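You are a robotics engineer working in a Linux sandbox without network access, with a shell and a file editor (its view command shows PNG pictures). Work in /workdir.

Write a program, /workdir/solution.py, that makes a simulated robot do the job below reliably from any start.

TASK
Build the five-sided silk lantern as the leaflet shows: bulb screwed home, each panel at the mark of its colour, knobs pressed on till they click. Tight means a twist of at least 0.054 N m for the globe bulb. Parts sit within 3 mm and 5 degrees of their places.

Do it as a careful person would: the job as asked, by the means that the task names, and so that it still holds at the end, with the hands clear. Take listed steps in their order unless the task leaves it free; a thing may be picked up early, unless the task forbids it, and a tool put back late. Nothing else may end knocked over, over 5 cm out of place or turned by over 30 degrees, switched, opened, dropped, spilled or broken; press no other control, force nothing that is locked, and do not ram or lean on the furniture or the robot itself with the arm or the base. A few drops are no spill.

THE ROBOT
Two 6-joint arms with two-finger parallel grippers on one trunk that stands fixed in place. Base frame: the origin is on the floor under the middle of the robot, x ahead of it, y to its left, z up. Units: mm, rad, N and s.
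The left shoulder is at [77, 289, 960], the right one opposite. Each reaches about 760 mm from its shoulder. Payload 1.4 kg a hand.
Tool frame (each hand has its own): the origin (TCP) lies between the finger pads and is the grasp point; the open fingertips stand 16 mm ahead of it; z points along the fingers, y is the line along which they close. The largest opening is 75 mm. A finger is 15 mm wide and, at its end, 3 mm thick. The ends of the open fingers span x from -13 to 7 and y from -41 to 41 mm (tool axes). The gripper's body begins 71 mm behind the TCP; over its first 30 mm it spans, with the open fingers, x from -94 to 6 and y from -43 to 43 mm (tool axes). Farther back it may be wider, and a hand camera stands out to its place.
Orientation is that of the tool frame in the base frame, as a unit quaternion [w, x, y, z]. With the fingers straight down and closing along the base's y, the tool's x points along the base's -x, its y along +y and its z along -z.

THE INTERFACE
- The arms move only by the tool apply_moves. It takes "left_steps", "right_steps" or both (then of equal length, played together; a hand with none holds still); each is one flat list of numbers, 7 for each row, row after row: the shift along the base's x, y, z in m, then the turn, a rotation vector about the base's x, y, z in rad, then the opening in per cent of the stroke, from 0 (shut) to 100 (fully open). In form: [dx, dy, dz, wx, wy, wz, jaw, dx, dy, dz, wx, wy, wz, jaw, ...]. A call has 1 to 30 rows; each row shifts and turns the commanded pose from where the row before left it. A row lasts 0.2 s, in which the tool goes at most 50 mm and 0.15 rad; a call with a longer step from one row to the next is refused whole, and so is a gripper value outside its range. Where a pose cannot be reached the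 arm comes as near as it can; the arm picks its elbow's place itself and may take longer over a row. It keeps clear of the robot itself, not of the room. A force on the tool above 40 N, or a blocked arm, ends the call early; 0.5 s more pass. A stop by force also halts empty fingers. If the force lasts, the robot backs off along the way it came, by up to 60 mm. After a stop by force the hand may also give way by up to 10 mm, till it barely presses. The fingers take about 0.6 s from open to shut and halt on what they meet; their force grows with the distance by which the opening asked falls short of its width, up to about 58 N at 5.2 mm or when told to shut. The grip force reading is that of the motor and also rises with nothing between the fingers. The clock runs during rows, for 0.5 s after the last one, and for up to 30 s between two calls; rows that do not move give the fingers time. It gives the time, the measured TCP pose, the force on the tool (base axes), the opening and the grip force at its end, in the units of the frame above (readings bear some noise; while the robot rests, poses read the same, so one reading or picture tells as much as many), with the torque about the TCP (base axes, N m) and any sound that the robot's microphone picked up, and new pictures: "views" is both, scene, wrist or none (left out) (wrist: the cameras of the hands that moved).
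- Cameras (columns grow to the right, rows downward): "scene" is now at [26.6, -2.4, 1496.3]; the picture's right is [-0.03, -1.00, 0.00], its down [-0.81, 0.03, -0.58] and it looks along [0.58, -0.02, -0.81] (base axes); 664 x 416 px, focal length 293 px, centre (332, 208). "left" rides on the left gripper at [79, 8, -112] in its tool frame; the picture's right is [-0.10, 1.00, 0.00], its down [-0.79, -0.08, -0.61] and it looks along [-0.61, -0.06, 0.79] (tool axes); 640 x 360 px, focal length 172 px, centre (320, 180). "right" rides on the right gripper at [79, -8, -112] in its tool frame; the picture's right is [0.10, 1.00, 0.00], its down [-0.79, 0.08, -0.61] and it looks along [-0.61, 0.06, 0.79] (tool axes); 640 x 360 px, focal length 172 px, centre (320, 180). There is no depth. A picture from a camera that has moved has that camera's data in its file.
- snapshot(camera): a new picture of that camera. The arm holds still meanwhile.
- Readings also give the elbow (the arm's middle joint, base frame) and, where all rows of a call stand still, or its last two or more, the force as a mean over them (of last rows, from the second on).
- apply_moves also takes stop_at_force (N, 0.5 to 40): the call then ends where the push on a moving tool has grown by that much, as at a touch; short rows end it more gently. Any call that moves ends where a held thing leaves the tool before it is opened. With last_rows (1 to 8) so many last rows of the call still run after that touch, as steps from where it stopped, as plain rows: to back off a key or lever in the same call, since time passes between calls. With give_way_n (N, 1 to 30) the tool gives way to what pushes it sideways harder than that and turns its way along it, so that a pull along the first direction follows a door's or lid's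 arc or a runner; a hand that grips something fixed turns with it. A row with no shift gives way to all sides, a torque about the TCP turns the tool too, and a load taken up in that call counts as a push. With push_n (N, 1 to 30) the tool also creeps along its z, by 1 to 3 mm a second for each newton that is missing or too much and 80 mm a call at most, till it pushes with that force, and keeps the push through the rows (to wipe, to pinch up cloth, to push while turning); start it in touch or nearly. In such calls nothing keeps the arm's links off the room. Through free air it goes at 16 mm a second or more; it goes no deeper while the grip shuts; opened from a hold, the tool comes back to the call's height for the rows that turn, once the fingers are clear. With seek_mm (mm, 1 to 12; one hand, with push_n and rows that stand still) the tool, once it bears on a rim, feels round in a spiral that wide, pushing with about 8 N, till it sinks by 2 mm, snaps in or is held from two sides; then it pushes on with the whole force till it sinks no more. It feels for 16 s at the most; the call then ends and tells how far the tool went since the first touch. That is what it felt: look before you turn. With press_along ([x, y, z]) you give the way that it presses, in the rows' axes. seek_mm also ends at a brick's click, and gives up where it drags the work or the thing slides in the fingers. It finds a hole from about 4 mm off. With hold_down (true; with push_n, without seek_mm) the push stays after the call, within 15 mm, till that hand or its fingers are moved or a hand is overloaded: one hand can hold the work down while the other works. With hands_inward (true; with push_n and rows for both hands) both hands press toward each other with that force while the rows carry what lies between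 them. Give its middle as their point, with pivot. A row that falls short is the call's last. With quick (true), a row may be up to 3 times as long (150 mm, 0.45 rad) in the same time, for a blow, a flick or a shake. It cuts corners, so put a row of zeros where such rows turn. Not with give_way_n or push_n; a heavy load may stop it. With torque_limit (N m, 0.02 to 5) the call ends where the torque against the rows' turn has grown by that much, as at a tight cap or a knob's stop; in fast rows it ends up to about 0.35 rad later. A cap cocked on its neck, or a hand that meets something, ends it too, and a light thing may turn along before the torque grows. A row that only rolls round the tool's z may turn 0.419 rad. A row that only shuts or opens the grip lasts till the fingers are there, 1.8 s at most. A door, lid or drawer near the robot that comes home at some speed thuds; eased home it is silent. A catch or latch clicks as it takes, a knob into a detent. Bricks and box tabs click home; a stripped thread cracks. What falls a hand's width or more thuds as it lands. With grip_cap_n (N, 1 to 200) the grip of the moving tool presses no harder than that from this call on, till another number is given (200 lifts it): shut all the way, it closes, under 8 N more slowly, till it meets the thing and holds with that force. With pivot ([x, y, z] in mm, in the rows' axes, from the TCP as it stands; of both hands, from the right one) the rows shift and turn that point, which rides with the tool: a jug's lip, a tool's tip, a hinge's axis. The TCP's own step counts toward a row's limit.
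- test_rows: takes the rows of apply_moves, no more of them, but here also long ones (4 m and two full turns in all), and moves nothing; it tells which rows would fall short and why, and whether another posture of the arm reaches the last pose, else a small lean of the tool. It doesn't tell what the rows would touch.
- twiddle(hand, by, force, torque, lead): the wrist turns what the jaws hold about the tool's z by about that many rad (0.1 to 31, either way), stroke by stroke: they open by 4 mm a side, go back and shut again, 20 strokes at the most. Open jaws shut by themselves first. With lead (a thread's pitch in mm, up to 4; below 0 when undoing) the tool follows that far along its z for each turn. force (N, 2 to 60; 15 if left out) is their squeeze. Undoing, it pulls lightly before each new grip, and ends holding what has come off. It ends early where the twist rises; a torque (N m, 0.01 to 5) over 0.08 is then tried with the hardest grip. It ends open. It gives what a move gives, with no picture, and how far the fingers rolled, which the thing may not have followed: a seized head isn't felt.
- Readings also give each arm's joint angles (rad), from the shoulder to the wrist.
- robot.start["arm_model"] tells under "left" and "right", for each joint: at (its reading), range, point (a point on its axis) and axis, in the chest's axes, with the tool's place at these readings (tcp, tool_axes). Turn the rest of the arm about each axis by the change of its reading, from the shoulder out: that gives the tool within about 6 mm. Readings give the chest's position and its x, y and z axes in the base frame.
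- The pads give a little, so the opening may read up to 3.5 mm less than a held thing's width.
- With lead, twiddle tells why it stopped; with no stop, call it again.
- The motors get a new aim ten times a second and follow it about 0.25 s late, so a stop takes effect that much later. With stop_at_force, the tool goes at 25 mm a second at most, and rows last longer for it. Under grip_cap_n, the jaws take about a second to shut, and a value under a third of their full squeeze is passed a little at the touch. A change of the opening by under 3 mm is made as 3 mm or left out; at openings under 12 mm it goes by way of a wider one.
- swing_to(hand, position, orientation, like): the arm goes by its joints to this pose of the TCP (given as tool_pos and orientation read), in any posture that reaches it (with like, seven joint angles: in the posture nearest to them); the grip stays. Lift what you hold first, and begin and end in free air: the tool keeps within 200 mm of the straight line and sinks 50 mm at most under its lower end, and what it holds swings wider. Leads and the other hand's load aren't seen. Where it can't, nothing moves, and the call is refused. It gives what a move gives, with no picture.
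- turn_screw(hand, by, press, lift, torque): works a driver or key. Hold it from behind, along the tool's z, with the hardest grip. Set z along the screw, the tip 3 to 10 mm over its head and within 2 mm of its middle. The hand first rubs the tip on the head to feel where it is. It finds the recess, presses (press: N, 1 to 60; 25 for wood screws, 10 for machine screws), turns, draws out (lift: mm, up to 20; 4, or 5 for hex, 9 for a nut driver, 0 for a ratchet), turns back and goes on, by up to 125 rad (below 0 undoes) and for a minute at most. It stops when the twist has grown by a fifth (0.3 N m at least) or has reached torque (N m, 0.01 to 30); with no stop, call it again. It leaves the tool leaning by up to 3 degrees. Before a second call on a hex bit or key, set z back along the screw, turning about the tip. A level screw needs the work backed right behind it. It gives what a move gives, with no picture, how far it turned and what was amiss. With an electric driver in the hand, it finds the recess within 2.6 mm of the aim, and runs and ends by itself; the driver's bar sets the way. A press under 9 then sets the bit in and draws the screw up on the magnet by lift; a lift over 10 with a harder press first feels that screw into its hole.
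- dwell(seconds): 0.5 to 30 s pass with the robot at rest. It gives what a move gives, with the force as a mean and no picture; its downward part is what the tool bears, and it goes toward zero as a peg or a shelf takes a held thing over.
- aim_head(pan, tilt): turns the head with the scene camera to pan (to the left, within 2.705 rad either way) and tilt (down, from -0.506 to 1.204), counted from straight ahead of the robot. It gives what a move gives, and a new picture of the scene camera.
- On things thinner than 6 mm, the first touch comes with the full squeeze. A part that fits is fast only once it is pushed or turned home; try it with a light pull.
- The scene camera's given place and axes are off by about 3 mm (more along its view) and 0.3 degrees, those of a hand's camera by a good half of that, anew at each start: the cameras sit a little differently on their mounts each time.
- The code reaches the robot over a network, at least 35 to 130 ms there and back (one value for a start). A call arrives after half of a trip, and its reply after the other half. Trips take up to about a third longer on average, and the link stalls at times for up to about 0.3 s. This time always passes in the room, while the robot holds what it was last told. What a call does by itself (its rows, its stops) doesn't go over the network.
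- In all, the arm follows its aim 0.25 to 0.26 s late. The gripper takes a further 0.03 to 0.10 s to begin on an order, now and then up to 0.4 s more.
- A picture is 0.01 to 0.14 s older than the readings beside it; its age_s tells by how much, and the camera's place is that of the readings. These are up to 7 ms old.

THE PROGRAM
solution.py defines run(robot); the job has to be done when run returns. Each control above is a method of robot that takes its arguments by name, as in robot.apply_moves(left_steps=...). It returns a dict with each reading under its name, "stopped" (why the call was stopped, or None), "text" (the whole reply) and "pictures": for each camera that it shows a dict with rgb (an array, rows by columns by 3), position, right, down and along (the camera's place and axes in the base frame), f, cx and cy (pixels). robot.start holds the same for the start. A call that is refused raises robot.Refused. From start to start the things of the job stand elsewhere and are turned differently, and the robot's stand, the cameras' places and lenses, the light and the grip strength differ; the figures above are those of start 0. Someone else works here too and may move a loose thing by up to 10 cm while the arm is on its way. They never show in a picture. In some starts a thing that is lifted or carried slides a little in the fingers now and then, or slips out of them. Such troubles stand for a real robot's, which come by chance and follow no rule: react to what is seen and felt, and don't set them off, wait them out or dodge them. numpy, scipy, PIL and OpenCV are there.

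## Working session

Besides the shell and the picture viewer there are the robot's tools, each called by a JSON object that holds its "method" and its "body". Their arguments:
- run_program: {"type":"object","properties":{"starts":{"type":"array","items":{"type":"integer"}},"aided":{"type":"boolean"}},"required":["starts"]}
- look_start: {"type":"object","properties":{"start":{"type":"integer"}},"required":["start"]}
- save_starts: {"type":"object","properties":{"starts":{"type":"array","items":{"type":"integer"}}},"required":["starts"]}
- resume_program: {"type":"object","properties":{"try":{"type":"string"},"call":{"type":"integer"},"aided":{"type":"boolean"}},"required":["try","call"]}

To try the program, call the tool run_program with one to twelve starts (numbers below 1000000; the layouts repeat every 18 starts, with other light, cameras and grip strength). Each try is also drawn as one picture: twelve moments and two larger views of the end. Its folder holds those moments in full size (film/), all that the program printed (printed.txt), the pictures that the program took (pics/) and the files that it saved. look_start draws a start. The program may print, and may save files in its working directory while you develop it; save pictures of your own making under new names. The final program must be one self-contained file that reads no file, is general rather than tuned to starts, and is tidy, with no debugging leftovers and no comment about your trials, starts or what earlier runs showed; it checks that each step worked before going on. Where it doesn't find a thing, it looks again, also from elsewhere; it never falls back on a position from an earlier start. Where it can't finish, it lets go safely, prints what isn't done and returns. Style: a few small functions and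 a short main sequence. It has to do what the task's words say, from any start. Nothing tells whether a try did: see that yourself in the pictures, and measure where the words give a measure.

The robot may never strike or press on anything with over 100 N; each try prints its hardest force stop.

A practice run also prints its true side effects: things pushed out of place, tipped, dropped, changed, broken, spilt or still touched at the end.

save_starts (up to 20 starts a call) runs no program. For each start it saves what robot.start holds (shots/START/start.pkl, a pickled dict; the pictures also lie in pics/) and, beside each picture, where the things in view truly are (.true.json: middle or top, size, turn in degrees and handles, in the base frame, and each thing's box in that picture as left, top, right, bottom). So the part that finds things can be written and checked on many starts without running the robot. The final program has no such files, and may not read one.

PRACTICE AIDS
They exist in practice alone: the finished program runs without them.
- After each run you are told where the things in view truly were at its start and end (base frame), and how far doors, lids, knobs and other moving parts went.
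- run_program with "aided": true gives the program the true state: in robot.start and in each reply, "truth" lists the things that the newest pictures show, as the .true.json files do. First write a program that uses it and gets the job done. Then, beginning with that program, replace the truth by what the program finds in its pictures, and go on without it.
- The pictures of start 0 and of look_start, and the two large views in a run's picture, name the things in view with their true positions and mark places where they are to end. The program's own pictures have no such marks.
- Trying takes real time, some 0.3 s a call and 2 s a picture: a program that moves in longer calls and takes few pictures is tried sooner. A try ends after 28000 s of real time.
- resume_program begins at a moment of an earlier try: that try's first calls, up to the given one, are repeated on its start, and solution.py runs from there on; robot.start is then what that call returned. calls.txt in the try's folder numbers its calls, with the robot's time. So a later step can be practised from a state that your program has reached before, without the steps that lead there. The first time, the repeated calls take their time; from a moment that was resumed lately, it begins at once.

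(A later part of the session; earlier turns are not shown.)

View /workdir/tmp/a.png

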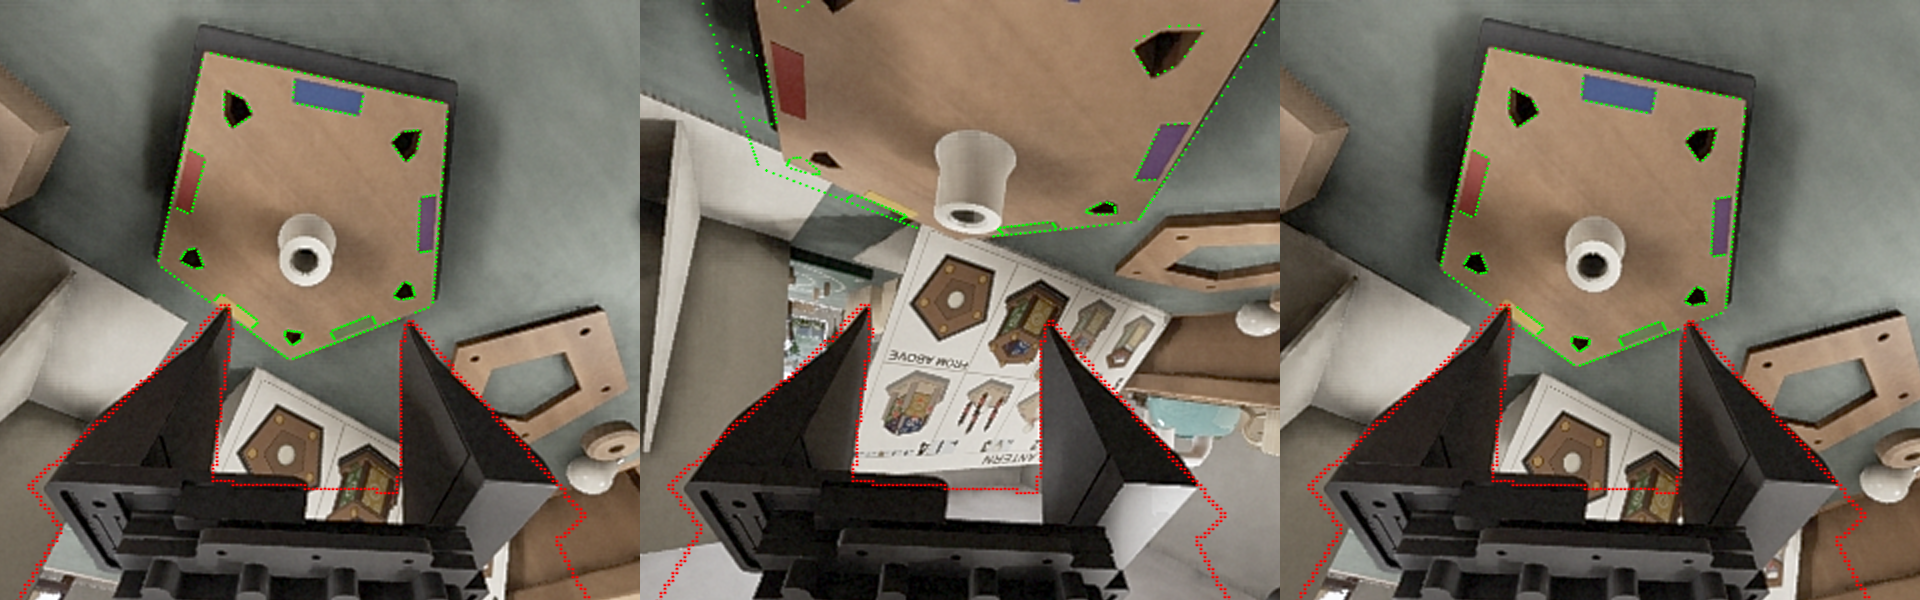

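```bash
cd /workdir; ls; ls dev src runs; wc -l src/*.py
```

```text
dev
pics
runs
shots
solution.py
src
start0
tmp
dev:
a1.py
a2.py
a3.py
a4.py
a5.py
a6.py
a7.py
a8.py
a9.py
e1.py
e2.py
e3.py
k2.py
kin.py
lib0.py
mont.py
util.py
vis0.py

runs:
002_start1
003_start1
004_start1
005_start1
006_start1

src:
p1_geom.py
p2_vision.py
p3_parts.py
  142 src/p1_geom.py
  229 src/p2_vision.py
   38 src/p3_parts.py
  409 total
```

```bash
cd /workdir; cat src/p1_geom.py src/p2_vision.py src/p3_parts.py
```

```text
import itertools
import math

import cv2
import numpy as np
from scipy.spatial import ConvexHull
from scipy.spatial.transform import Rotation

# ---------------------------------------------------------------- geometry (mm, rad, 4x4 poses)

rad = math.radians
FIFTH = 2 * math.pi / 5
UP = np.array([0.0, 0.0, 1.0])


def shift(x=0.0, y=0.0, z=0.0):
    pose = np.eye(4)
    pose[:3, 3] = x, y, z
    return pose


def turn(axis, angle):
    """Turn about x, y or z (0, 1, 2); an array of angles gives an array of poses."""
    i, j = (axis + 1) % 3, (axis + 2) % 3
    pose = np.tile(np.eye(4), np.shape(angle) + (1, 1))
    pose[..., i, i] = pose[..., j, j] = np.cos(angle)
    pose[..., j, i] = np.sin(angle)
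    pose[..., i, j] = -np.sin(angle)
    return pose


def inv(pose):
    return np.linalg.inv(pose)


def place(pose, points):
    return np.asarray(points) @ np.swapaxes(pose[..., :3, :3], -1, -2) + (
        pose[..., None, :3, 3] if np.ndim(points) > 1 else pose[..., :3, 3])


def nudged(pose, twist):
    """The pose shifted by twist[:3] and turned about its own origin by twist[3:], in outer axes."""
    out = pose.copy()
    out[:3, :3] = Rotation.from_rotvec(twist[3:]).as_matrix() @ pose[:3, :3]
    out[:3, 3] += twist[:3]
    return out


def twist_to(a, b):
    return np.r_[b[:3, 3] - a[:3, 3], Rotation.from_matrix(b[:3, :3] @ a[:3, :3].T).as_rotvec()]


def raised(pose, height):
    return shift(z=height) @ pose


def unit(v):
    return v / np.maximum(np.linalg.norm(v, axis=-1, keepdims=True), 1e-9)


def heading(v):
    return math.atan2(v[1], v[0])


def wrapped(angle, period=2 * math.pi):
    return (angle + period / 2) % period - period / 2


def upright(point, yaw=0.0):
    return shift(*point) @ turn(2, yaw)


def pentagon(radius, z=0.0):
    angles = FIFTH * np.arange(5)
    return np.c_[radius * np.cos(angles), radius * np.sin(angles), np.full(5, z)]


def box_corners(xs, ys, zs):
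    return np.array(list(itertools.product(xs, ys, zs)), float)


# ---------------------------------------------------------------- arm kinematics

JOINTS = [0, 1, 3, 4, 5, 6]
LIMITS = np.array([[-2.58, -1.53, 0.45, -1.535, 0.04, -2.059], [3.01, 2.05, 3.05, 1.535, 3.1, 2.059]])
UPPER_ARM, FOREARM, WRIST_DROP = 264.0, (245.0, 60.0), 74.0
TOOL = turn(1, math.pi) @ shift(44.0, 0.0, 166.3)


def hand_pose(point, yaw, lean=0.0):
    """Tool pose with the fingers down and the camera behind; lean tips the fingers towards yaw."""
    return upright(point, yaw) @ turn(1, math.pi - lean)


def shoulder(side):
    return np.array([60.0, 300.0 * side, 960.0])


def links(side, q):
    """Frames of the six joints and of the tool; side is +1 for left, and q may be an array of postures."""
    q = np.moveaxis(np.asarray(q), -1, 0)
    steps = [shift(*shoulder(side)) @ turn(2, -side * q[0]),
             shift(x=20) @ turn(1, q[1]),
             shift(z=UPPER_ARM) @ turn(1, q[2] - math.pi / 2),
             shift(FOREARM[0], 0, FOREARM[1]) @ turn(1, q[3] - math.pi / 2),
             shift(z=-WRIST_DROP) @ turn(0, side * (q[4] - math.pi / 2)),
             turn(2, side * q[5]), TOOL]
    return list(itertools.accumulate(steps, np.matmul))


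def forward(side, q):
    return links(side, q)[-1]


def jacobian(side, q):
    *frames, tool = links(side, q)
    axes = [f[:3, k] * s for f, k, s in zip(frames, (2, 1, 1, 1, 0, 2), (-side, 1, 1, 1, side, side))]
    return np.array([np.r_[np.cross(a, tool[:3, 3] - f[:3, 3]), a] for a, f in zip(axes, frames)]).T


def inverse(side, pose):
    """Joint angles for a tool pose (or an array of them); the arm is stretched where it is too far."""
    wrist = pose @ inv(TOOL)
    x, y, z = np.moveaxis(wrist[..., :3, 3] - shoulder(side), -1, 0)
    azimuth = np.arctan2(y, x)
    m = turn(2, -azimuth) @ wrist
    pitch = np.arctan2(m[..., 0, 2], m[..., 2, 2])
    out, up = np.hypot(x, y) - 20 + WRIST_DROP * np.sin(pitch), z + WRIST_DROP * np.cos(pitch)
    fore = math.hypot(*FOREARM)
    bend = np.arccos(np.clip((out ** 2 + up ** 2 - UPPER_ARM ** 2 - fore ** 2) / (2 * UPPER_ARM * fore), -1, 1))
    q2 = np.arctan2(out, up) - np.arctan2(fore * np.sin(bend), UPPER_ARM + fore * np.cos(bend))
    q3 = bend + heading(FOREARM)
    return np.stack([-side * azimuth, q2, q3, pitch + math.pi - q2 - q3,
                     math.pi / 2 - side * np.arcsin(np.clip(m[..., 1, 2], -1, 1)),
                     side * np.arctan2(m[..., 1, 0], m[..., 1, 1])], -1)


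def leeway(q):
    """How far the posture is from the nearest joint limit."""
    return np.minimum(q - LIMITS[0], LIMITS[1] - q).min(-1)


# ---------------------------------------------------------------- pictures

# Hue and its spread (degrees), then the ranges of saturation and brightness, all from log(RGB).
MATERIALS = {
    "wood": (61, 11, 0.33, 1.1, 3.6, 9.0),
    "walnut": (50, 13, 0.3, 1.4, 2.6, 4.5),
    "brass": (74, 10, 0.75, 9.0, 3.0, 9.0),
    "white": (0, 999, -1.0, 0.26, 4.9, 9.0),
    "black": (0, 999, -1.0, 0.4, 0.0, 3.9),
    "table": (125, 45, -1.0, 0.25, 3.8, 5.2),
    "red": (30, 11, 0.6, 9.0, 2.8, 9.0),
    "yellow": (82, 8, 0.6, 9.0, 3.5, 9.0),
    "green": (135, 22, 0.3, 9.0, 2.8, 9.0),
    "blue": (255, 18, 0.35, 9.0, 2.6, 9.0),
    "purple": (303, 18, 0.35, 9.0, 2.6, 9.0),
}
COLOURS = ("red", "yellow", "green", "blue", "purple")
LAYER = {name: k for k, name in enumerate(MATERIALS)}


def within(value, low, high, soft):
    return np.clip(np.minimum(value - low, high - value) / soft + 0.5, 0, 1)


def tones(rgb):
    r, g, b = np.moveaxis(np.log(rgb + 8), -1, 0)
    warm, sunny = r - g, (r + g - 2 * b) / math.sqrt(3)
    return np.degrees(np.arctan2(sunny, warm)), np.hypot(warm, sunny), (r + g + b) / 3


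class Picture:
    """A camera picture with its pose and, for each material, a map of how much a pixel looks like it."""

    def __init__(self, data):
        self.rgb = np.asarray(data["rgb"], np.float32)
        self.focal, self.centre = data["f"], np.array([data["cx"], data["cy"]]) - 0.5
        self.pose = shift(*data["position"])
        self.pose[:3, :3] = Rotation.from_matrix(np.c_[data["right"], data["down"], data["along"]]).as_matrix()
        hue, saturation, brightness = tones(cv2.GaussianBlur(self.rgb, (0, 0), 0.5))
        self.maps = np.array([np.exp(-0.5 * (wrapped(hue - h, 360) / spread) ** 2)
                              * within(saturation, s0, s1, 0.16) * within(brightness, b0, b1, 0.4)
                              for h, spread, s0, s1, b0, b1 in MATERIALS.values()], np.float32)
        self.maps[:, [0, -1]] = self.maps[:, :, [0, -1]] = 0

    @property
    def eye(self):
        return self.pose[:3, 3]

    def pixels(self, points):
        local = (points - self.eye) @ self.pose[:3, :3]
        return local[..., :2] / np.maximum(local[..., 2:], 1.0) * self.focal + self.centre

    def on_level(self, pixel, z):
        ray = self.pose[:3, :3] @ np.r_[(pixel - self.centre) / self.focal, 1.0]
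        return self.eye + ray * (z - self.eye[2]) / ray[2]

    def contains(self, pixels):
        return np.all((pixels > 3) & (pixels < np.array(self.rgb.shape[1::-1]) - 4), -1)

    def likeness(self, layer, pixels):
        height, width = self.maps.shape[1:]
        u, v = np.moveaxis(pixels + 0.5, -1, 0)
        return self.maps[layer, v.clip(0, height - 1).astype(int), u.clip(0, width - 1).astype(int)]

    def outward(self, points, tangents):
        """Pixels of edge points, and the edges' normals there, pointing away from the material."""
        pixels = self.pixels(points)
        along = unit(self.pixels(points + 0.1 * tangents) - pixels)
        return pixels, np.stack([-along[..., 1], along[..., 0]], -1)

    def find_edges(self, pixels, normals, layers, reach):
        """Offsets along the normals to the nearest steps out of each material, and their quality."""
        steps = np.arange(-reach - 2, reach + 2.01, 0.5)
        line = pixels[:, None] + steps[:, None] * normals[:, None]
        beside = (normals[:, ::-1] * [0.7, -0.7])[:, None]
        profile = sum(cv2.remap(self.rgb, (line + k * beside).astype(np.float32), None, cv2.INTER_CUBIC,
                                borderMode=cv2.BORDER_REPLICATE) for k in (-1, 0, 1)) / 3
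        like = self.likeness(layers[:, None], line)
        slope = np.linalg.norm(profile[:, 2:] - profile[:, :-2], axis=2)
        before, peak, after = slope[:, 1:-3], slope[:, 2:-2], slope[:, 3:-1]
        quality = ((peak >= before) & (peak >= after) & (peak > 5)) * peak / (peak + 15) \
            * like[:, :-6] * (1.25 - like[:, 6:]) * np.exp(-0.5 * (steps[3:-3] / reach) ** 2)
        rows, best = np.arange(len(pixels)), quality.argmax(1)
        a, b, c = before[rows, best], peak[rows, best], after[rows, best]
        return steps[3:-3][best] + 0.25 * (a - c) / np.minimum(a - 2 * b + c, -1e-6), quality[rows, best]


# ---------------------------------------------------------------- shapes, and fitting them to pictures

def solid(points):
    """A convex body that hides what is behind it, as its bounding planes."""
    return np.unique(ConvexHull(points).equations.round(6), axis=0)


def hidden(points, eye, solids):
    mask = np.zeros(len(points), bool)
    for planes in solids:
        start = points @ planes[:, :3].T + planes[:, 3]
        rate = (eye - points) @ planes[:, :3].T
        cross = -start / np.where(np.abs(rate) < 1e-9, 1e-9, rate)
        enter = np.where(rate <= -1e-9, cross, 0).max(1)
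        mask |= np.maximum(enter, 0) < np.where(rate > -1e-9, cross, 1).min(1)
    return mask


class Shape:
    """The edges that a thing shows, each with the material on its left, and the bodies that it is made of."""

    def __init__(self):
        self.edges, self.lathes, self.bodies = [], [], []

    def face(self, corners, material, step=2.5, cut_out=False, sides=None):
        """A flat face, counter-clockwise from outside; cut_out makes it a patch within that material."""
        corners = np.asarray(corners, float)
        normal = unit(np.cross(corners - corners.mean(0), np.roll(corners, -1, 0) - corners.mean(0)).sum(0))
        for k in range(len(corners)) if sides is None else sides:
            a, b = corners[k], corners[(k + 1) % len(corners)]
            count = max(1, round(np.linalg.norm(b - a) / step))
            for part in (np.arange(count) + 1) / (count + 1) if count > 1 else [0.5]:
                self.edges.append([*(a + part * (b - a)), *unit(a - b if cut_out else b - a), *normal, LAYER[material]])
        return self

    def disc(self, centre, radius, material, cut_out=False, facing=1, count=20):
        angles = facing * np.arange(count) * 2 * math.pi / count
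        ring = np.c_[np.cos(angles), np.sin(angles), np.zeros(count)] * radius / math.cos(math.pi / count)
        return self.face(ring + centre, material, 1e3, cut_out)

    def lathe(self, profile, material, step=2.5, at=(0, 0)):
        """A body turned about z, from (height, radius) pairs; only its silhouette counts."""
        for (z0, r0), (z1, r1) in zip(profile, profile[1:]):
            count = max(1, round(math.hypot(z1 - z0, r1 - r0) / step))
            for part in (np.arange(count) + 0.5) / count:
                self.lathes.append([*at, z0 + part * (z1 - z0), r0 + part * (r1 - r0), (r1 - r0) / (z1 - z0),
                                    LAYER[material]])
        return self

    def body(self, points):
        self.bodies.append(solid(points))
        return self

    def round_body(self, profile, at=(0, 0)):
        angles = np.arange(12) * math.pi / 6
        return self.body([[at[0] + r * math.cos(a), at[1] + r * math.sin(a), z] for z, r in profile for a in angles])

    def solids(self, pose, grow=0.0):
        return [planes @ inv(pose) - [0, 0, 0, grow] for planes in self.bodies]

    def outline(self, pose, eye, others=()):
        """Points, tangents and materials of the edges that can be seen from the eye."""
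        local = place(inv(pose), eye)
        edges = np.reshape(self.edges, (-1, 10))
        edges = edges[(unit(local - edges[:, :3]) * edges[:, 6:9]).sum(1) > 0.12]
        parts = [edges[:, [0, 1, 2, 3, 4, 5, 9]]]
        x, y, z, r, slope, layer = np.reshape(self.lathes, (-1, 6)).T
        cosine = (r + slope * (local[2] - z)) / np.hypot(local[0] - x, local[1] - y)
        for sign in (-1, 1):
            angle = np.arctan2(local[1] - y, local[0] - x) + sign * np.arccos(cosine.clip(-1, 1))
            points = np.c_[x + r * np.cos(angle), y + r * np.sin(angle), z]
            tangents = unit(np.cross(local - points, np.c_[np.cos(angle), np.sin(angle), -slope]))
            parts.append(np.c_[points, tangents, layer][np.abs(cosine) < 1])
        found = np.vstack(parts)
        points, tangents = place(pose, found[:, :3]), found[:, 3:6] @ pose[:3, :3].T
        seen = ~hidden(points, eye, self.solids(pose, -0.5) + list(others))
        return points[seen], tangents[seen], found[seen, 6].astype(int)


def search(picture, shape, poses, offsets, others=(), gap=2.0, most=140):
    """The best of the given poses, each tried at every offset, by how well its outline parts the materials."""
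    best = (-1.0, poses[0])
    for pose in poses:
        points, tangents, layers = shape.outline(pose, picture.eye, others)
        keep = np.linspace(0, len(points) - 1, min(most, len(points))).astype(int)
        if len(keep) < 8:
            continue
        pixels, normals = picture.outward(points[keep] + offsets[:, None], tangents[keep])
        scores = (picture.likeness(layers[keep], pixels - gap * normals)
                  - picture.likeness(layers[keep], pixels + gap * normals)).mean(1)
        if scores.max() > best[0]:
            best = scores.max(), shift(*offsets[scores.argmax()]) @ pose
    return best


def grid(reach, step, heights=(0.0,)):
    ticks = np.arange(-(reach // step), reach // step + 1) * step
    return box_corners(ticks, ticks, heights)


def spread(sigmas, axes=None):
    """Covariance of a twist from its standard deviations (mm and degrees) along the axes of a pose."""
    root = np.diag(np.r_[sigmas[:3], np.radians(sigmas[3:])])
    if axes is not None:
        root = np.kron(np.eye(2), axes[:3, :3]) @ root
    return root @ root.T


class Fit:
    """A shape's pose fitted to the edges in some (picture, hiding solids) views, held near an expected pose."""
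    EDGE_NOISE = 0.5

    def __init__(self, views, shape, expected, covariance, start=None, reaches=(5, 4, 3, 2, 1.5)):
        self.pose = expected if start is None else start
        prior = np.linalg.inv(covariance)
        for reach in reaches:
            rows, gaps, quality = map(np.concatenate, zip(*(self.measure(*view, shape, reach) for view in views)))
            step, off = np.zeros(6), twist_to(self.pose, expected)
            for _ in range(5):
                misfit = gaps - rows @ step
                weights = (quality > 0.08) / (1 + (misfit / (0.3 * reach)) ** 2) ** 2 / self.EDGE_NOISE ** 2
                self.information = rows.T * weights @ rows
                step = np.linalg.solve(self.information + prior, rows.T @ (weights * gaps) + prior @ off)
            self.pose = nudged(self.pose, step)
        self.covariance = np.linalg.inv(self.information + prior)
        self.count = int(((quality > 0.08) & (np.abs(misfit) < 0.6)).sum())
        self.share = self.count / max(len(gaps), 20)

    def measure(self, picture, others, shape, reach):
        points, tangents, layers = shape.outline(self.pose, picture.eye, others)
        pixels, normals = picture.outward(points, tangents)
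        keep = picture.contains(pixels)
        if not keep.any():
            return np.zeros((0, 6)), np.zeros(0), np.zeros(0)
        points, pixels, normals = points[keep], pixels[keep], normals[keep]
        depth = (points - picture.eye) @ picture.pose[:3, 2]
        pull = np.c_[normals * picture.focal, -((pixels - picture.centre) * normals).sum(1)] / depth[:, None]
        pull = pull @ picture.pose[:3, :3].T
        rows = np.c_[pull, np.cross(points - self.pose[:3, 3], pull)]
        return (rows, *picture.find_edges(pixels, normals, layers[keep], reach))


# ---------------------------------------------------------------- the parts (origins on their undersides)

DECK, SOCKET_TOP, HOLE_RADIUS = 34.2, 60.0, 73.0
KEY = np.array([[-6.2, -6.3, 0], [0.2, -6.3, 0], [7.55, 0, 0], [0.2, 6.3, 0], [-6.2, 6.3, 0]])


def corner(k):
    return turn(2, k * FIFTH) @ shift(HOLE_RADIUS, 0, DECK)


def side(k):
    """Frame in the middle between posts k and k + 1, with x pointing outwards."""
    return turn(2, (k + 0.5) * FIFTH) @ shift(HOLE_RADIUS * math.cos(FIFTH / 2), 0, DECK)


def base_shape():
    shape = Shape().face(pentagon(95.06, DECK), "wood", 3.0)
    for k in range(5):
        mark = [[65.6, -16, DECK], [75, -16, DECK], [75, 16, DECK], [65.6, 16, DECK]]
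        shape.face(place(turn(2, (k + 0.5) * FIFTH), mark), "wood", cut_out=True, sides=(0, 2, 3))
        shape.face(place(corner(k), KEY), "wood", cut_out=True)
    shape.body(np.r_[pentagon(95.06), pentagon(95.06, DECK)])
    return shape.round_body([(DECK, 18.5), (SOCKET_TOP + 1, 16)])


def gripper_shape(opening):
    """The fingers and the body of a hand, in the tool frame."""
    shape = Shape().body(box_corners((-96, 10), (-50, 50), (-200, -68)))
    for sign in (-1, 1):
        sections = [box_corners((back, 7), (sign * opening / 2, sign * (opening / 2 + thick)), [z])
                    for z, back, thick in ((17, -9, 3), (-10, -26, 9), (-70, -94, 26))]
        shape.body(np.vstack(sections[:2])).body(np.vstack(sections[1:]))
    return shape


BASE = base_shape()
```

```bash
cd /workdir; cat dev/lib0.py dev/util.py dev/mont.py; cat dev/a9.py
```

```text
import numpy as np, cv2, pickle, time, math
from scipy.spatial.transform import Rotation as Rot
LOG=[]
def Rx(a): c,s=math.cos(a),math.sin(a); return np.array([[1,0,0],[0,c,-s],[0,s,c]])
def Ry(a): c,s=math.cos(a),math.sin(a); return np.array([[c,0,s],[0,1,0],[-s,0,c]])
def Rz(a): c,s=math.cos(a),math.sin(a); return np.array([[c,-s,0],[s,c,0],[0,0,1]])
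DOWN=np.diag([-1.,1.,-1.])
def tool(yaw,lean=0): return Rz(np.radians(yaw))@Ry(-np.radians(lean))@DOWN
def qmat(q): return Rot.from_quat([q[1],q[2],q[3],q[0]]).as_matrix()
def rv(R): return Rot.from_matrix(R).as_rotvec()
class Arm:
    def __init__(s,robot,side):
        s.robot=robot; s.side=side; s.r=robot.start; s.p=np.array(s.r[side+'_tool_pos']); s.R=qmat(s.r[side+'_orientation']); s.cp=s.p.copy(); s.cR=s.R.copy(); s.jaw=100
    def take(s,r,tag=''):
        s.r=r; s.p=np.array(r[s.side+'_tool_pos']); s.R=qmat(r[s.side+'_orientation'])
        LOG.append(dict(r,side=s.side,cp=s.cp.copy(),cR=s.cR.copy(),tag=tag))
        extra=[l for l in r['text'].split('\n') if not l.startswith(('time','left_','right_','chest','head','left joints','right joints'))]
        print(len(LOG)-1,s.side[0],tag,'t',r['time'],'cmd',np.round(s.cp,1),'err',np.round(s.p-s.cp,1),'rot',np.round(np.degrees(rv(s.R@s.cR.T)),1),'F',r[s.side+'_wrist_force'],'T',r[s.side+'_wrist_torque'],'o',r[s.side+'_opening'],r[s.side+'_grip_force'],r['stopped'] or '',*extra)
    def swing(s,p,R,tag='swing'):
        q=Rot.from_matrix(R).as_quat()
        r=s.robot.swing_to(hand=s.side,position=[float(x) for x in p],orientation=[float(q[i]) for i in (3,0,1,2)])
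        s.cp=np.array(p,float); s.cR=R; s.take(r,tag)
    def go(s,p=None,R=None,jaw=None,step=40,turn=0.13,hold=2,tag='',**kw):
        p=s.cp if p is None else np.array(p,float); R=s.cR if R is None else R
        if jaw is not None: s.jaw=jaw
        d=p-s.cp; w=rv(R@s.cR.T)
        n=int(max(1,np.ceil(np.linalg.norm(d)/step),np.ceil(np.linalg.norm(w)/turn)))
        rows=[list(d/n/1000)+list(w/n)+[s.jaw]]*n+[[0]*6+[s.jaw]]*hold
        for i in range(0,len(rows),30):
            r=s.robot.apply_moves(**{s.side+'_steps':[float(x) for row in rows[i:i+30] for x in row]},**(kw if i+30>=len(rows) else {}))
        s.cp=p; s.cR=R; s.take(r,tag)
        return r
def things(r,name): return [t for t in r['truth'] if name in t['name']]
def save(robot): pickle.dump([robot.start]+LOG,open('log.pkl','wb'))
LIM=np.array([[-2.583,3.019],[-1.535,2.059],[0.035,3.054],[-1.535,1.535],[0.035,3.106],[-2.059,2.059]])
TOOL=np.array([44.,0,166.3])
def fk(s,q):
    A=Rz(-s*q[0]); ph=q[1]+q[2]+q[3]-math.pi
    R=A@Ry(ph)@Rx(s*(q[4]-math.pi/2))@Rz(s*q[5])@DOWN
    W=np.array([60,300*s,960.])+A@(np.array([20,0,0])+Ry(q[1])@[0,0,264]+Ry(q[1]+q[2]-math.pi/2)@[245,0,60]+Ry(ph)@[0,0,-74])
    return W+R@TOOL,R
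def ik(s,p,R):
    W=p-R@TOOL-[60,300*s,960]
    psi=math.atan2(W[1],W[0]); M=Rz(-psi)@R@DOWN
    b=-math.asin(max(-1,min(1,M[1,2]))); ph=math.atan2(M[0,2],M[2,2]); c=math.atan2(M[1,0],M[1,1])
    r=math.hypot(W[0],W[1])-20+74*math.sin(ph); h=W[2]+74*math.cos(ph)
    d=math.hypot(r,h); L2=math.hypot(245,60)
    if d>=264+L2-1e-6 or d<20: return None
    e=math.acos((d*d-264**2-L2**2)/(2*264*L2))
    q2=math.atan2(r,h)-math.atan2(L2*math.sin(e),264+L2*math.cos(e)); q3=e+math.atan2(60,245)
    return np.array([-s*psi,q2,q3,ph+math.pi-q2-q3,math.pi/2+s*b,s*c])
class JArm(Arm):
    def __init__(s,robot,side):
        super().__init__(robot,side); s.s=1 if side=='left' else -1
        s.up=np.array([5,20,12,9,9,10])/1000; s.dn=-np.array([5,25,19,9,9,10])/1000
    @property
    def q(s):
        q=np.array(s.r[s.side+'_joint angles'])[[0,1,3,4,5,6]]
        J=s.jac(q)[:3]; W=np.vstack([J/0.12,np.eye(6)/0.0005]); b=np.r_[(s.p-fk(s.s,q)[0])/0.12,np.zeros(6)]
        return q+np.linalg.lstsq(W,b,rcond=None)[0]
    def jac(s,q):
        p,R=fk(s.s,q); return np.array([np.r_[(lambda a:np.r_[a[0]-p,rv(a[1]@R.T)])(fk(s.s,q+1e-5*e))]/1e-5 for e in np.eye(6)]).T
    def qrows(s,qs,tag='',**kw):
        rows=[]
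        for q in qs:
            p,R=fk(s.s,q); rows+=list((p-s.cp)/1000)+list(rv(R@s.cR.T))+[s.jaw]; s.cp,s.cR=p,R
        s.take(s.robot.apply_moves(**{s.side+'_steps':[float(x) for x in rows]},**kw),tag)
    def settle(s,p,R,n=4,hold=1,log=True):
        qt=ik(s.s,np.array(p,float),R); errs=[]
        for it in range(n):
            q=s.q; qc=ik(s.s,s.cp,s.cR); e=qt-q; lag=qc-q
            want=np.where(e>0,s.up,s.dn)
            eng=(np.sign(e)==s.last) if it else np.zeros(6,bool)
            new=np.where(np.abs(e)<0.0006,qc,np.where(eng,qc+e,qt+0.8*want))
            s.last=np.where(np.abs(e)<0.0006,s.last if it else 0,np.sign(e))
            s.qrows([new]*(1+hold),'settle'); errs.append(s.p-p)
            if log: print('   e',np.round(1000*(s.q-qt),1),'lag',np.round(1000*(new-s.q),1),np.round(s.p-p,1))
        return errs
import sys,glob,pickle,os,json,time
_src=''.join(open(f).read() for f in sorted(glob.glob('/workdir/src/p*.py')))
exec(compile(_src,'src','exec'))
np.set_printoptions(precision=2,suppress=True,linewidth=180)
def overlay(pic,items,sc=3,box=None,gamma=0.7,rad=6):
    im=cv2.resize((255*(pic.rgb[:,:,::-1]/255.)**gamma).astype(np.uint8),None,fx=sc,fy=sc,interpolation=cv2.INTER_CUBIC)
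    for k,P in enumerate(items):
        if isinstance(P,tuple): P=P[0].outline(P[1],pic.eye,P[2] if len(P)>2 else ())[0]
        for u in pic.pixels(np.array(P,float).reshape(-1,3)):
            if np.all(np.abs(u)<5000): cv2.circle(im,tuple(((u+.5)*sc*8-4).astype(int)),rad,[(0,255,0),(0,0,255),(255,255,0),(255,0,255)][k%4],-1,cv2.LINE_AA,3)
    if box is not None: box=[int(max(b,0)) for b in box]; im=im[box[1]*sc:box[3]*sc,box[0]*sc:box[2]*sc]
    return im
def sheet(ims,cols,name='/workdir/tmp/a.png'):
    H=max(i.shape[0] for i in ims); W=max(i.shape[1] for i in ims); rows=(len(ims)+cols-1)//cols
    g=np.zeros((rows*H,cols*W,3),np.uint8)
    for k,i in enumerate(ims): g[k//cols*H:k//cols*H+i.shape[0],k%cols*W:k%cols*W+i.shape[1]]=i
    cv2.imwrite(name,g)
def load(n):
    return pickle.load(open(glob.glob(f'/workdir/runs/{int(n):03d}_*/log.pkl')[0],'rb'))
def truth_base(t): return upright(t['centre'],rad(t['yaw']+90))@shift(-10.13,0,-30)
import sys,cv2,numpy as np,os
# usage: mont.py out cols scale files...   (file may have :x0,y0,x1,y1 crop, and :r to rotate 180)
out,cols,sc=sys.argv[1],int(sys.argv[2]),float(sys.argv[3])
ims=[]
for f in sys.argv[4:]:
    parts=f.split(':'); im=cv2.imread(parts[0])
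    for p in parts[1:]:
        if p=='r': im=im[::-1,::-1].copy()
        elif p=='g': im=(255*(im/255.)**0.6).astype(np.uint8)
        else:
            x0,y0,x1,y1=map(int,p.split(',')); im=im[y0:y1,x0:x1]
    im=cv2.resize(im,None,fx=sc,fy=sc,interpolation=cv2.INTER_CUBIC if sc>1 else cv2.INTER_AREA)
    cv2.putText(im,os.path.basename(parts[0])[:-4],(4,14),0,0.5,(0,255,255),1)
    ims.append(im)
H=max(i.shape[0] for i in ims); W=max(i.shape[1] for i in ims)
rows=(len(ims)+cols-1)//cols
g=np.zeros((rows*H,cols*W,3),np.uint8)
for k,i in enumerate(ims): g[k//cols*H:k//cols*H+i.shape[0],k%cols*W:k%cols*W+i.shape[1]]=i
cv2.imwrite(out,g)
from util import *
L=load(4); B=truth_base(L[0]['truth'][0]); L=L[1:]
for side,s in(('left',1),('right',-1)):
    Ms=[]
    for st in range(18):
        d=pickle.load(open(f'/workdir/shots/{st}/start.pkl','rb')); m=d['arm_model'][side]
        T=forward(s,np.array(m['at'])[JOINTS]); Ms.append(inv(T)@Picture(d['pictures'][side]).pose)
    Ms=np.array(Ms); print(side,Ms.mean(0).round(4).tolist(),Ms.std(0)[:3,3],Ms.std(0)[:3,:3].max().round(4))
    M=Ms.mean(0); print(Rotation.from_matrix(M[:3,:3]).as_euler('ZYZ',degrees=True),Rotation.from_matrix(M[:3,:3]).as_euler('ZYX',degrees=True))
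ims=[]
for j in (3,9,77):
    pic=Picture(L[j]['pictures']['right']); T=pic.pose@inv(M); occ=gripper_shape(75).solids(T,1.5)
    t=time.time(); sc,P=search(pic,BASE,[B@turn(2,rad(a)) for a in(-6,-3,0,3,6)],grid(36,3),occ); t1=time.time()
    f=Fit([(pic,occ)],BASE,B,spread([30,30,15,5,5,5]),P); print(sc,f.count,f.share,twist_to(B,f.pose)*[1,1,1,57.3,57.3,57.3],np.sqrt(np.diag(f.covariance))*[1,1,1,57.3,57.3,57.3],t1-t,time.time()-t1)
    v,u=np.mgrid[:360:2,:640:2]; X=place(pic.pose,np.c_[(u.ravel()-319.5)/pic.focal,(v.ravel()-179.5)/pic.focal,np.ones(u.size)]*300)
    m=hidden(X,pic.eye,gripper_shape(75).solids(T)).reshape(u.shape); e=m^cv2.erode(m.astype('u1'),None).astype(bool)
    ims.append(overlay(pic,[(BASE,f.pose,occ),X[e.ravel()]],2,(160,0,480,300)))
sheet(ims,3)
```

```bash
cd /workdir; cat tmp/layouts.txt | head -60; ls runs/003_start1 runs/003_start1/pics | head -80; cat shots/1/pics/000_scene.true.json | head -c 3000
```

```text
--- start 0
[312.4, 108.8, 966.6] [251.4, -480.1, 962.8] [-0.033, 0.951] [-0.0, -0.1, 959.9] 292.6 171.9 171.9
   blue silk panel [437.0, -288.0, 801.0] [74.0, 4.0, 110.0] -10.0 3 {}
   brass ball knob [360.0, 29.0, 750.0] [20.0, 20.0, 20.0] -43.0 0 {}
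   brass ball knob [379.0, 136.0, 750.0] [20.0, 20.0, 20.0] -147.0 0 {}
   brass ball knob [457.0, 170.0, 750.0] [20.0, 20.0, 20.0] -114.0 0 {}
   five-sided crown ring [580.0, 177.0, 745.0] [177.0, 168.0, 10.0] -89.0 0 {}
   globe bulb [564.0, 357.0, 756.0] [41.0, 41.0, 65.0] 150.0 70 {}
   green silk panel [430.0, -328.0, 801.0] [74.0, 4.0, 110.0] -10.0 3 {}
   grooved post [595.0, -402.0, 816.0] [23.0, 23.0, 144.0] 175.0 0 {}
   grooved post [599.0, -357.0, 816.0] [23.0, 23.0, 144.0] 175.0 0 {}
   grooved post [603.0, -312.0, 816.0] [23.0, 23.0, 144.0] 175.0 0 {}
   grooved post [606.0, -267.0, 816.0] [23.0, 23.0, 144.0] 175.0 0 {}
   grooved post [610.0, -222.0, 816.0] [23.0, 23.0, 144.0] 175.0 0 {}
   lantern base [547.0, -46.0, 770.0] [202.0, 192.0, 60.0] -94.0 0 {}
   purple silk panel [418.0, -395.0, 801.0] [74.0, 4.0, 110.0] -10.0 3 {}
   red silk panel [424.0, -364.0, 801.0] [74.0, 4.0, 110.0] -10.0 3 {}
   yellow silk panel [443.0, -257.0, 801.0] [74.0, 4.0, 110.0] -10.0 3 {}
--- start 1
[270.1, 35.8, 969.2] [331.3, -215.4, 966.3] [-0.159, 1.11] [-0.1, -0.0, 959.9] 330.7 171.9 171.9
   blue silk panel [306.0, -347.0, 801.0] [74.0, 4.0, 110.0] 12.0 3 {}
   brass ball knob [189.0, -122.0, 750.0] [20.0, 20.0, 20.0] -76.0 0 {}
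   brass ball knob [236.0, 61.0, 750.0] [20.0, 20.0, 20.0] -118.0 0 {}
   brass ball knob [241.0, 152.0, 750.0] [20.0, 20.0, 20.0] -52.0 0 {}
   five-sided crown ring [386.0, 137.0, 745.0] [177.0, 168.0, 10.0] -102.0 0 {}
   globe bulb [391.0, 316.0, 756.0] [41.0, 41.0, 65.0] 115.0 70 {}
   green silk panel [314.0, -387.0, 801.0] [74.0, 4.0, 110.0] 12.0 3 {}
   grooved post [429.0, -458.0, 816.0] [23.0, 23.0, 144.0] 172.0 0 {}
   grooved post [436.0, -413.0, 816.0] [23.0, 23.0, 144.0] 172.0 0 {}
   grooved post [442.0, -369.0, 816.0] [23.0, 23.0, 144.0] 172.0 0 {}
   grooved post [449.0, -324.0, 816.0] [23.0, 23.0, 144.0] 172.0 0 {}
   grooved post [456.0, -280.0, 816.0] [23.0, 23.0, 144.0] 172.0 0 {}
   lantern base [378.0, -112.0, 770.0] [202.0, 192.0, 60.0] 84.0 0 {}
   purple silk panel [329.0, -453.0, 801.0] [74.0, 4.0, 110.0] 12.0 3 {}
   red silk panel [322.0, -422.0, 801.0] [74.0, 4.0, 110.0] 12.0 3 {}
   yellow silk panel [299.0, -316.0, 801.0] [74.0, 4.0, 110.0] 12.0 3 {}
--- start 2
[269.5, -12.4, 968.8] [183.9, -525.8, 967.7] [-0.187, 1.047] [-0.1, -0.1, 959.9] 288.7 171.9 171.9
   blue silk panel [376.0, -417.0, 801.0] [74.0, 4.0, 110.0] 1.0 3 {}
   brass ball knob [276.0, 38.0, 750.0] [20.0, 20.0, 20.0] -139.0 0 {}
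   brass ball knob [319.0, -32.0, 750.0] [20.0, 20.0, 20.0] -75.0 0 {}
   brass ball knob [333.0, 23.0, 750.0] [20.0, 20.0, 20.0] 107.0 0 {}
   five-sided crown ring [462.0, 75.0, 745.0] [177.0, 168.0, 10.0] -90.0 0 {}
   globe bulb [445.0, 250.0, 756.0] [41.0, 41.0, 65.0] 75.0 69 {}
   green silk panel [376.0, -458.0, 801.0] [74.0, 4.0, 110.0] 1.0 3 {}
   grooved post [512.0, -529.0, 816.0] [23.0, 23.0, 144.0] 180.0 0 {}
   grooved post [512.0, -484.0, 816.0] [23.0, 23.0, 144.0] 180.0 0 {}
   grooved post [512.0, -439.0, 816.0] [23.0, 23.0, 144.0] 180.0 0 {}
   grooved post [513.0, -394.0, 816.0] [23.0, 23.0, 144.0] 180.0 0 {}
   grooved post [513.0, -349.0, 816.0] [23.0, 23.0, 144.0] 180.0 0 {}
   lantern base [385.0, -187.0, 770.0] [202.0, 192.0, 60.0] -173.0 0 {}
   purple silk panel [378.0, -525.0, 801.0] [74.0, 4.0, 110.0] 1.0 3 {}
   red silk panel [377.0, -494.0, 801.0] [74.0, 4.0, 110.0] 1.0 3 {}
   yellow silk panel [375.0, -386.0, 801.0] [74.0, 4.0, 110.0] 1.0 3 {}
--- start 3
[271.1, 30.2, 967.0] [194.4, -524.9, 1000.4] [-0.298, 0.995] [0.0, -0.1, 959.9] 263.2 171.9 171.9
   blue silk panel [310.0, -343.0, 801.0] [74.0, 4.0, 110.0] 10.0 3 {}
   brass ball knob [210.0, 63.0, 750.0] [20.0, 20.0, 20.0] -30.0 0 {}
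   brass ball knob [260.0, 10.0, 750.0] [20.0, 20.0, 20.0] -53.0 0 {}
   brass ball knob [271.0, 195.0, 750.0] [20.0, 20.0, 20.0] -84.0 0 {}
runs/003_start1:
calls.txt
film
film.png
log.pkl
pics
printed.txt
solution.py

runs/003_start1/pics:
000_left.json
000_left.png
000_right.json
000_right.png
000_scene.json
000_scene.png
003_scene.json
003_scene.png
004_left.json
004_left.png
005_left.json
005_left.png
006_left.json
006_left.png
007_left.json
007_left.png
009_left.json
009_left.png
010_left.json
010_left.png
011_left.json
011_left.png
012_left.json
012_left.png
014_left.json
014_left.png
016_right.json
016_right.png
018_right.json
018_right.png
019_right.json
019_right.png
021_right.json
021_right.png
023_right.json
023_right.png
024_right.json
024_right.png
025_right.json
025_right.png
{"time_s": 0.0, "things": [{"name": "lantern base", "centre": [378.0, -112.0, 770.0], "size": [202.0, 192.0, 60.0], "yaw": 84.0, "tilt": 0, "foot_top_z": [740.0, 800.0], "box": [312, 169, 394, 242]}, {"name": "grooved post", "centre": [456.0, -280.0, 816.0], "size": [23.0, 23.0, 144.0], "yaw": 172.0, "tilt": 0, "foot_top_z": [744.0, 887.0], "box": [407, 147, 424, 170]}, {"name": "blue silk panel", "centre": [306.0, -347.0, 801.0], "size": [74.0, 4.0, 110.0], "yaw": 12.0, "tilt": 3, "foot_top_z": [746.0, 856.0], "box": [452, 184, 477, 228]}, {"name": "grooved post", "centre": [449.0, -324.0, 816.0], "size": [23.0, 23.0, 144.0], "yaw": 172.0, "tilt": 0, "foot_top_z": [744.0, 887.0], "box": [424, 150, 433, 170]}, {"name": "red silk panel", "centre": [322.0, -422.0, 801.0], "size": [74.0, 4.0, 110.0], "yaw": 12.0, "tilt": 3, "foot_top_z": [746.0, 856.0], "box": [481, 172, 510, 219]}, {"name": "grooved post", "centre": [442.0, -369.0, 816.0], "size": [23.0, 23.0, 144.0], "yaw": 172.0, "tilt":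 0, "foot_top_z": [744.0, 887.0], "box": [442, 136, 465, 169]}, {"name": "yellow silk panel", "centre": [299.0, -316.0, 801.0], "size": [74.0, 4.0, 110.0], "yaw": 12.0, "tilt": 3, "foot_top_z": [746.0, 856.0], "box": [434, 187, 466, 234]}, {"name": "grooved post", "centre": [436.0, -413.0, 816.0], "size": [23.0, 23.0, 144.0], "yaw": 172.0, "tilt": 0, "foot_top_z": [744.0, 887.0], "box": [463, 135, 484, 164]}, {"name": "green silk panel", "centre": [314.0, -387.0, 801.0], "size": [74.0, 4.0, 110.0], "yaw": 12.0, "tilt": 3, "foot_top_z": [746.0, 856.0], "box": [465, 177, 496, 224]}, {"name": "grooved post", "centre": [429.0, -458.0, 816.0], "size": [23.0, 23.0, 144.0], "yaw": 172.0, "tilt": 0, "foot_top_z": [744.0, 887.0], "box": [477, 135, 504, 169]}, {"name": "purple silk panel", "centre": [329.0, -453.0, 801.0], "size": [74.0, 4.0, 110.0], "yaw": 12.0, "tilt": 3, "foot_top_z": [746.0, 856.0], "box": [494, 169, 520, 213]}, {"name": "five-sided crown ring", "centre": [386.0, 137.0, 745.0], "size": [177.0, 168.0, 10.0], "yaw": -102.0, "tilt": 0, "foot_top_z": [740.0, 750.0], "box": [217, 198, 288, 252]}, {"name": "globe bulb", "centre": [391.0, 316.0, 756.0], "size": [41.0, 41.0, 65.0], "yaw": 115.0, "tilt": 70, "foot_top_z": [721.0, 790.0], "box": [167, 211, 186, 238]}, {"name": "brass ball knob", "centre": [189.0, -122.0, 750.0], "size": [20.0, 20.0, 20.0], "yaw": -76.0, "tilt": 0, "foot_top_z": [740.0, 760.0], "box": [368, 274, 376, 280]}, {"name": "brass ball knob", "centre": [241.0, 152.0, 750.0], "size": [20.0, 20.0, 20.0], "yaw": -52.0, "tilt": 0, "foot_top_z": [740.0, 760.0], "box": [243, 271, 252, 280]}, {"name": "brass ball knob", "centre": [236.0, 61.0, 750.0], "size": [20.0, 20.0, 20.0], "yaw": -118.0, "tilt": 0, "foot_top_z": [740.0, 760.0], "box": [284, 267,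 292, 276]}]}
```

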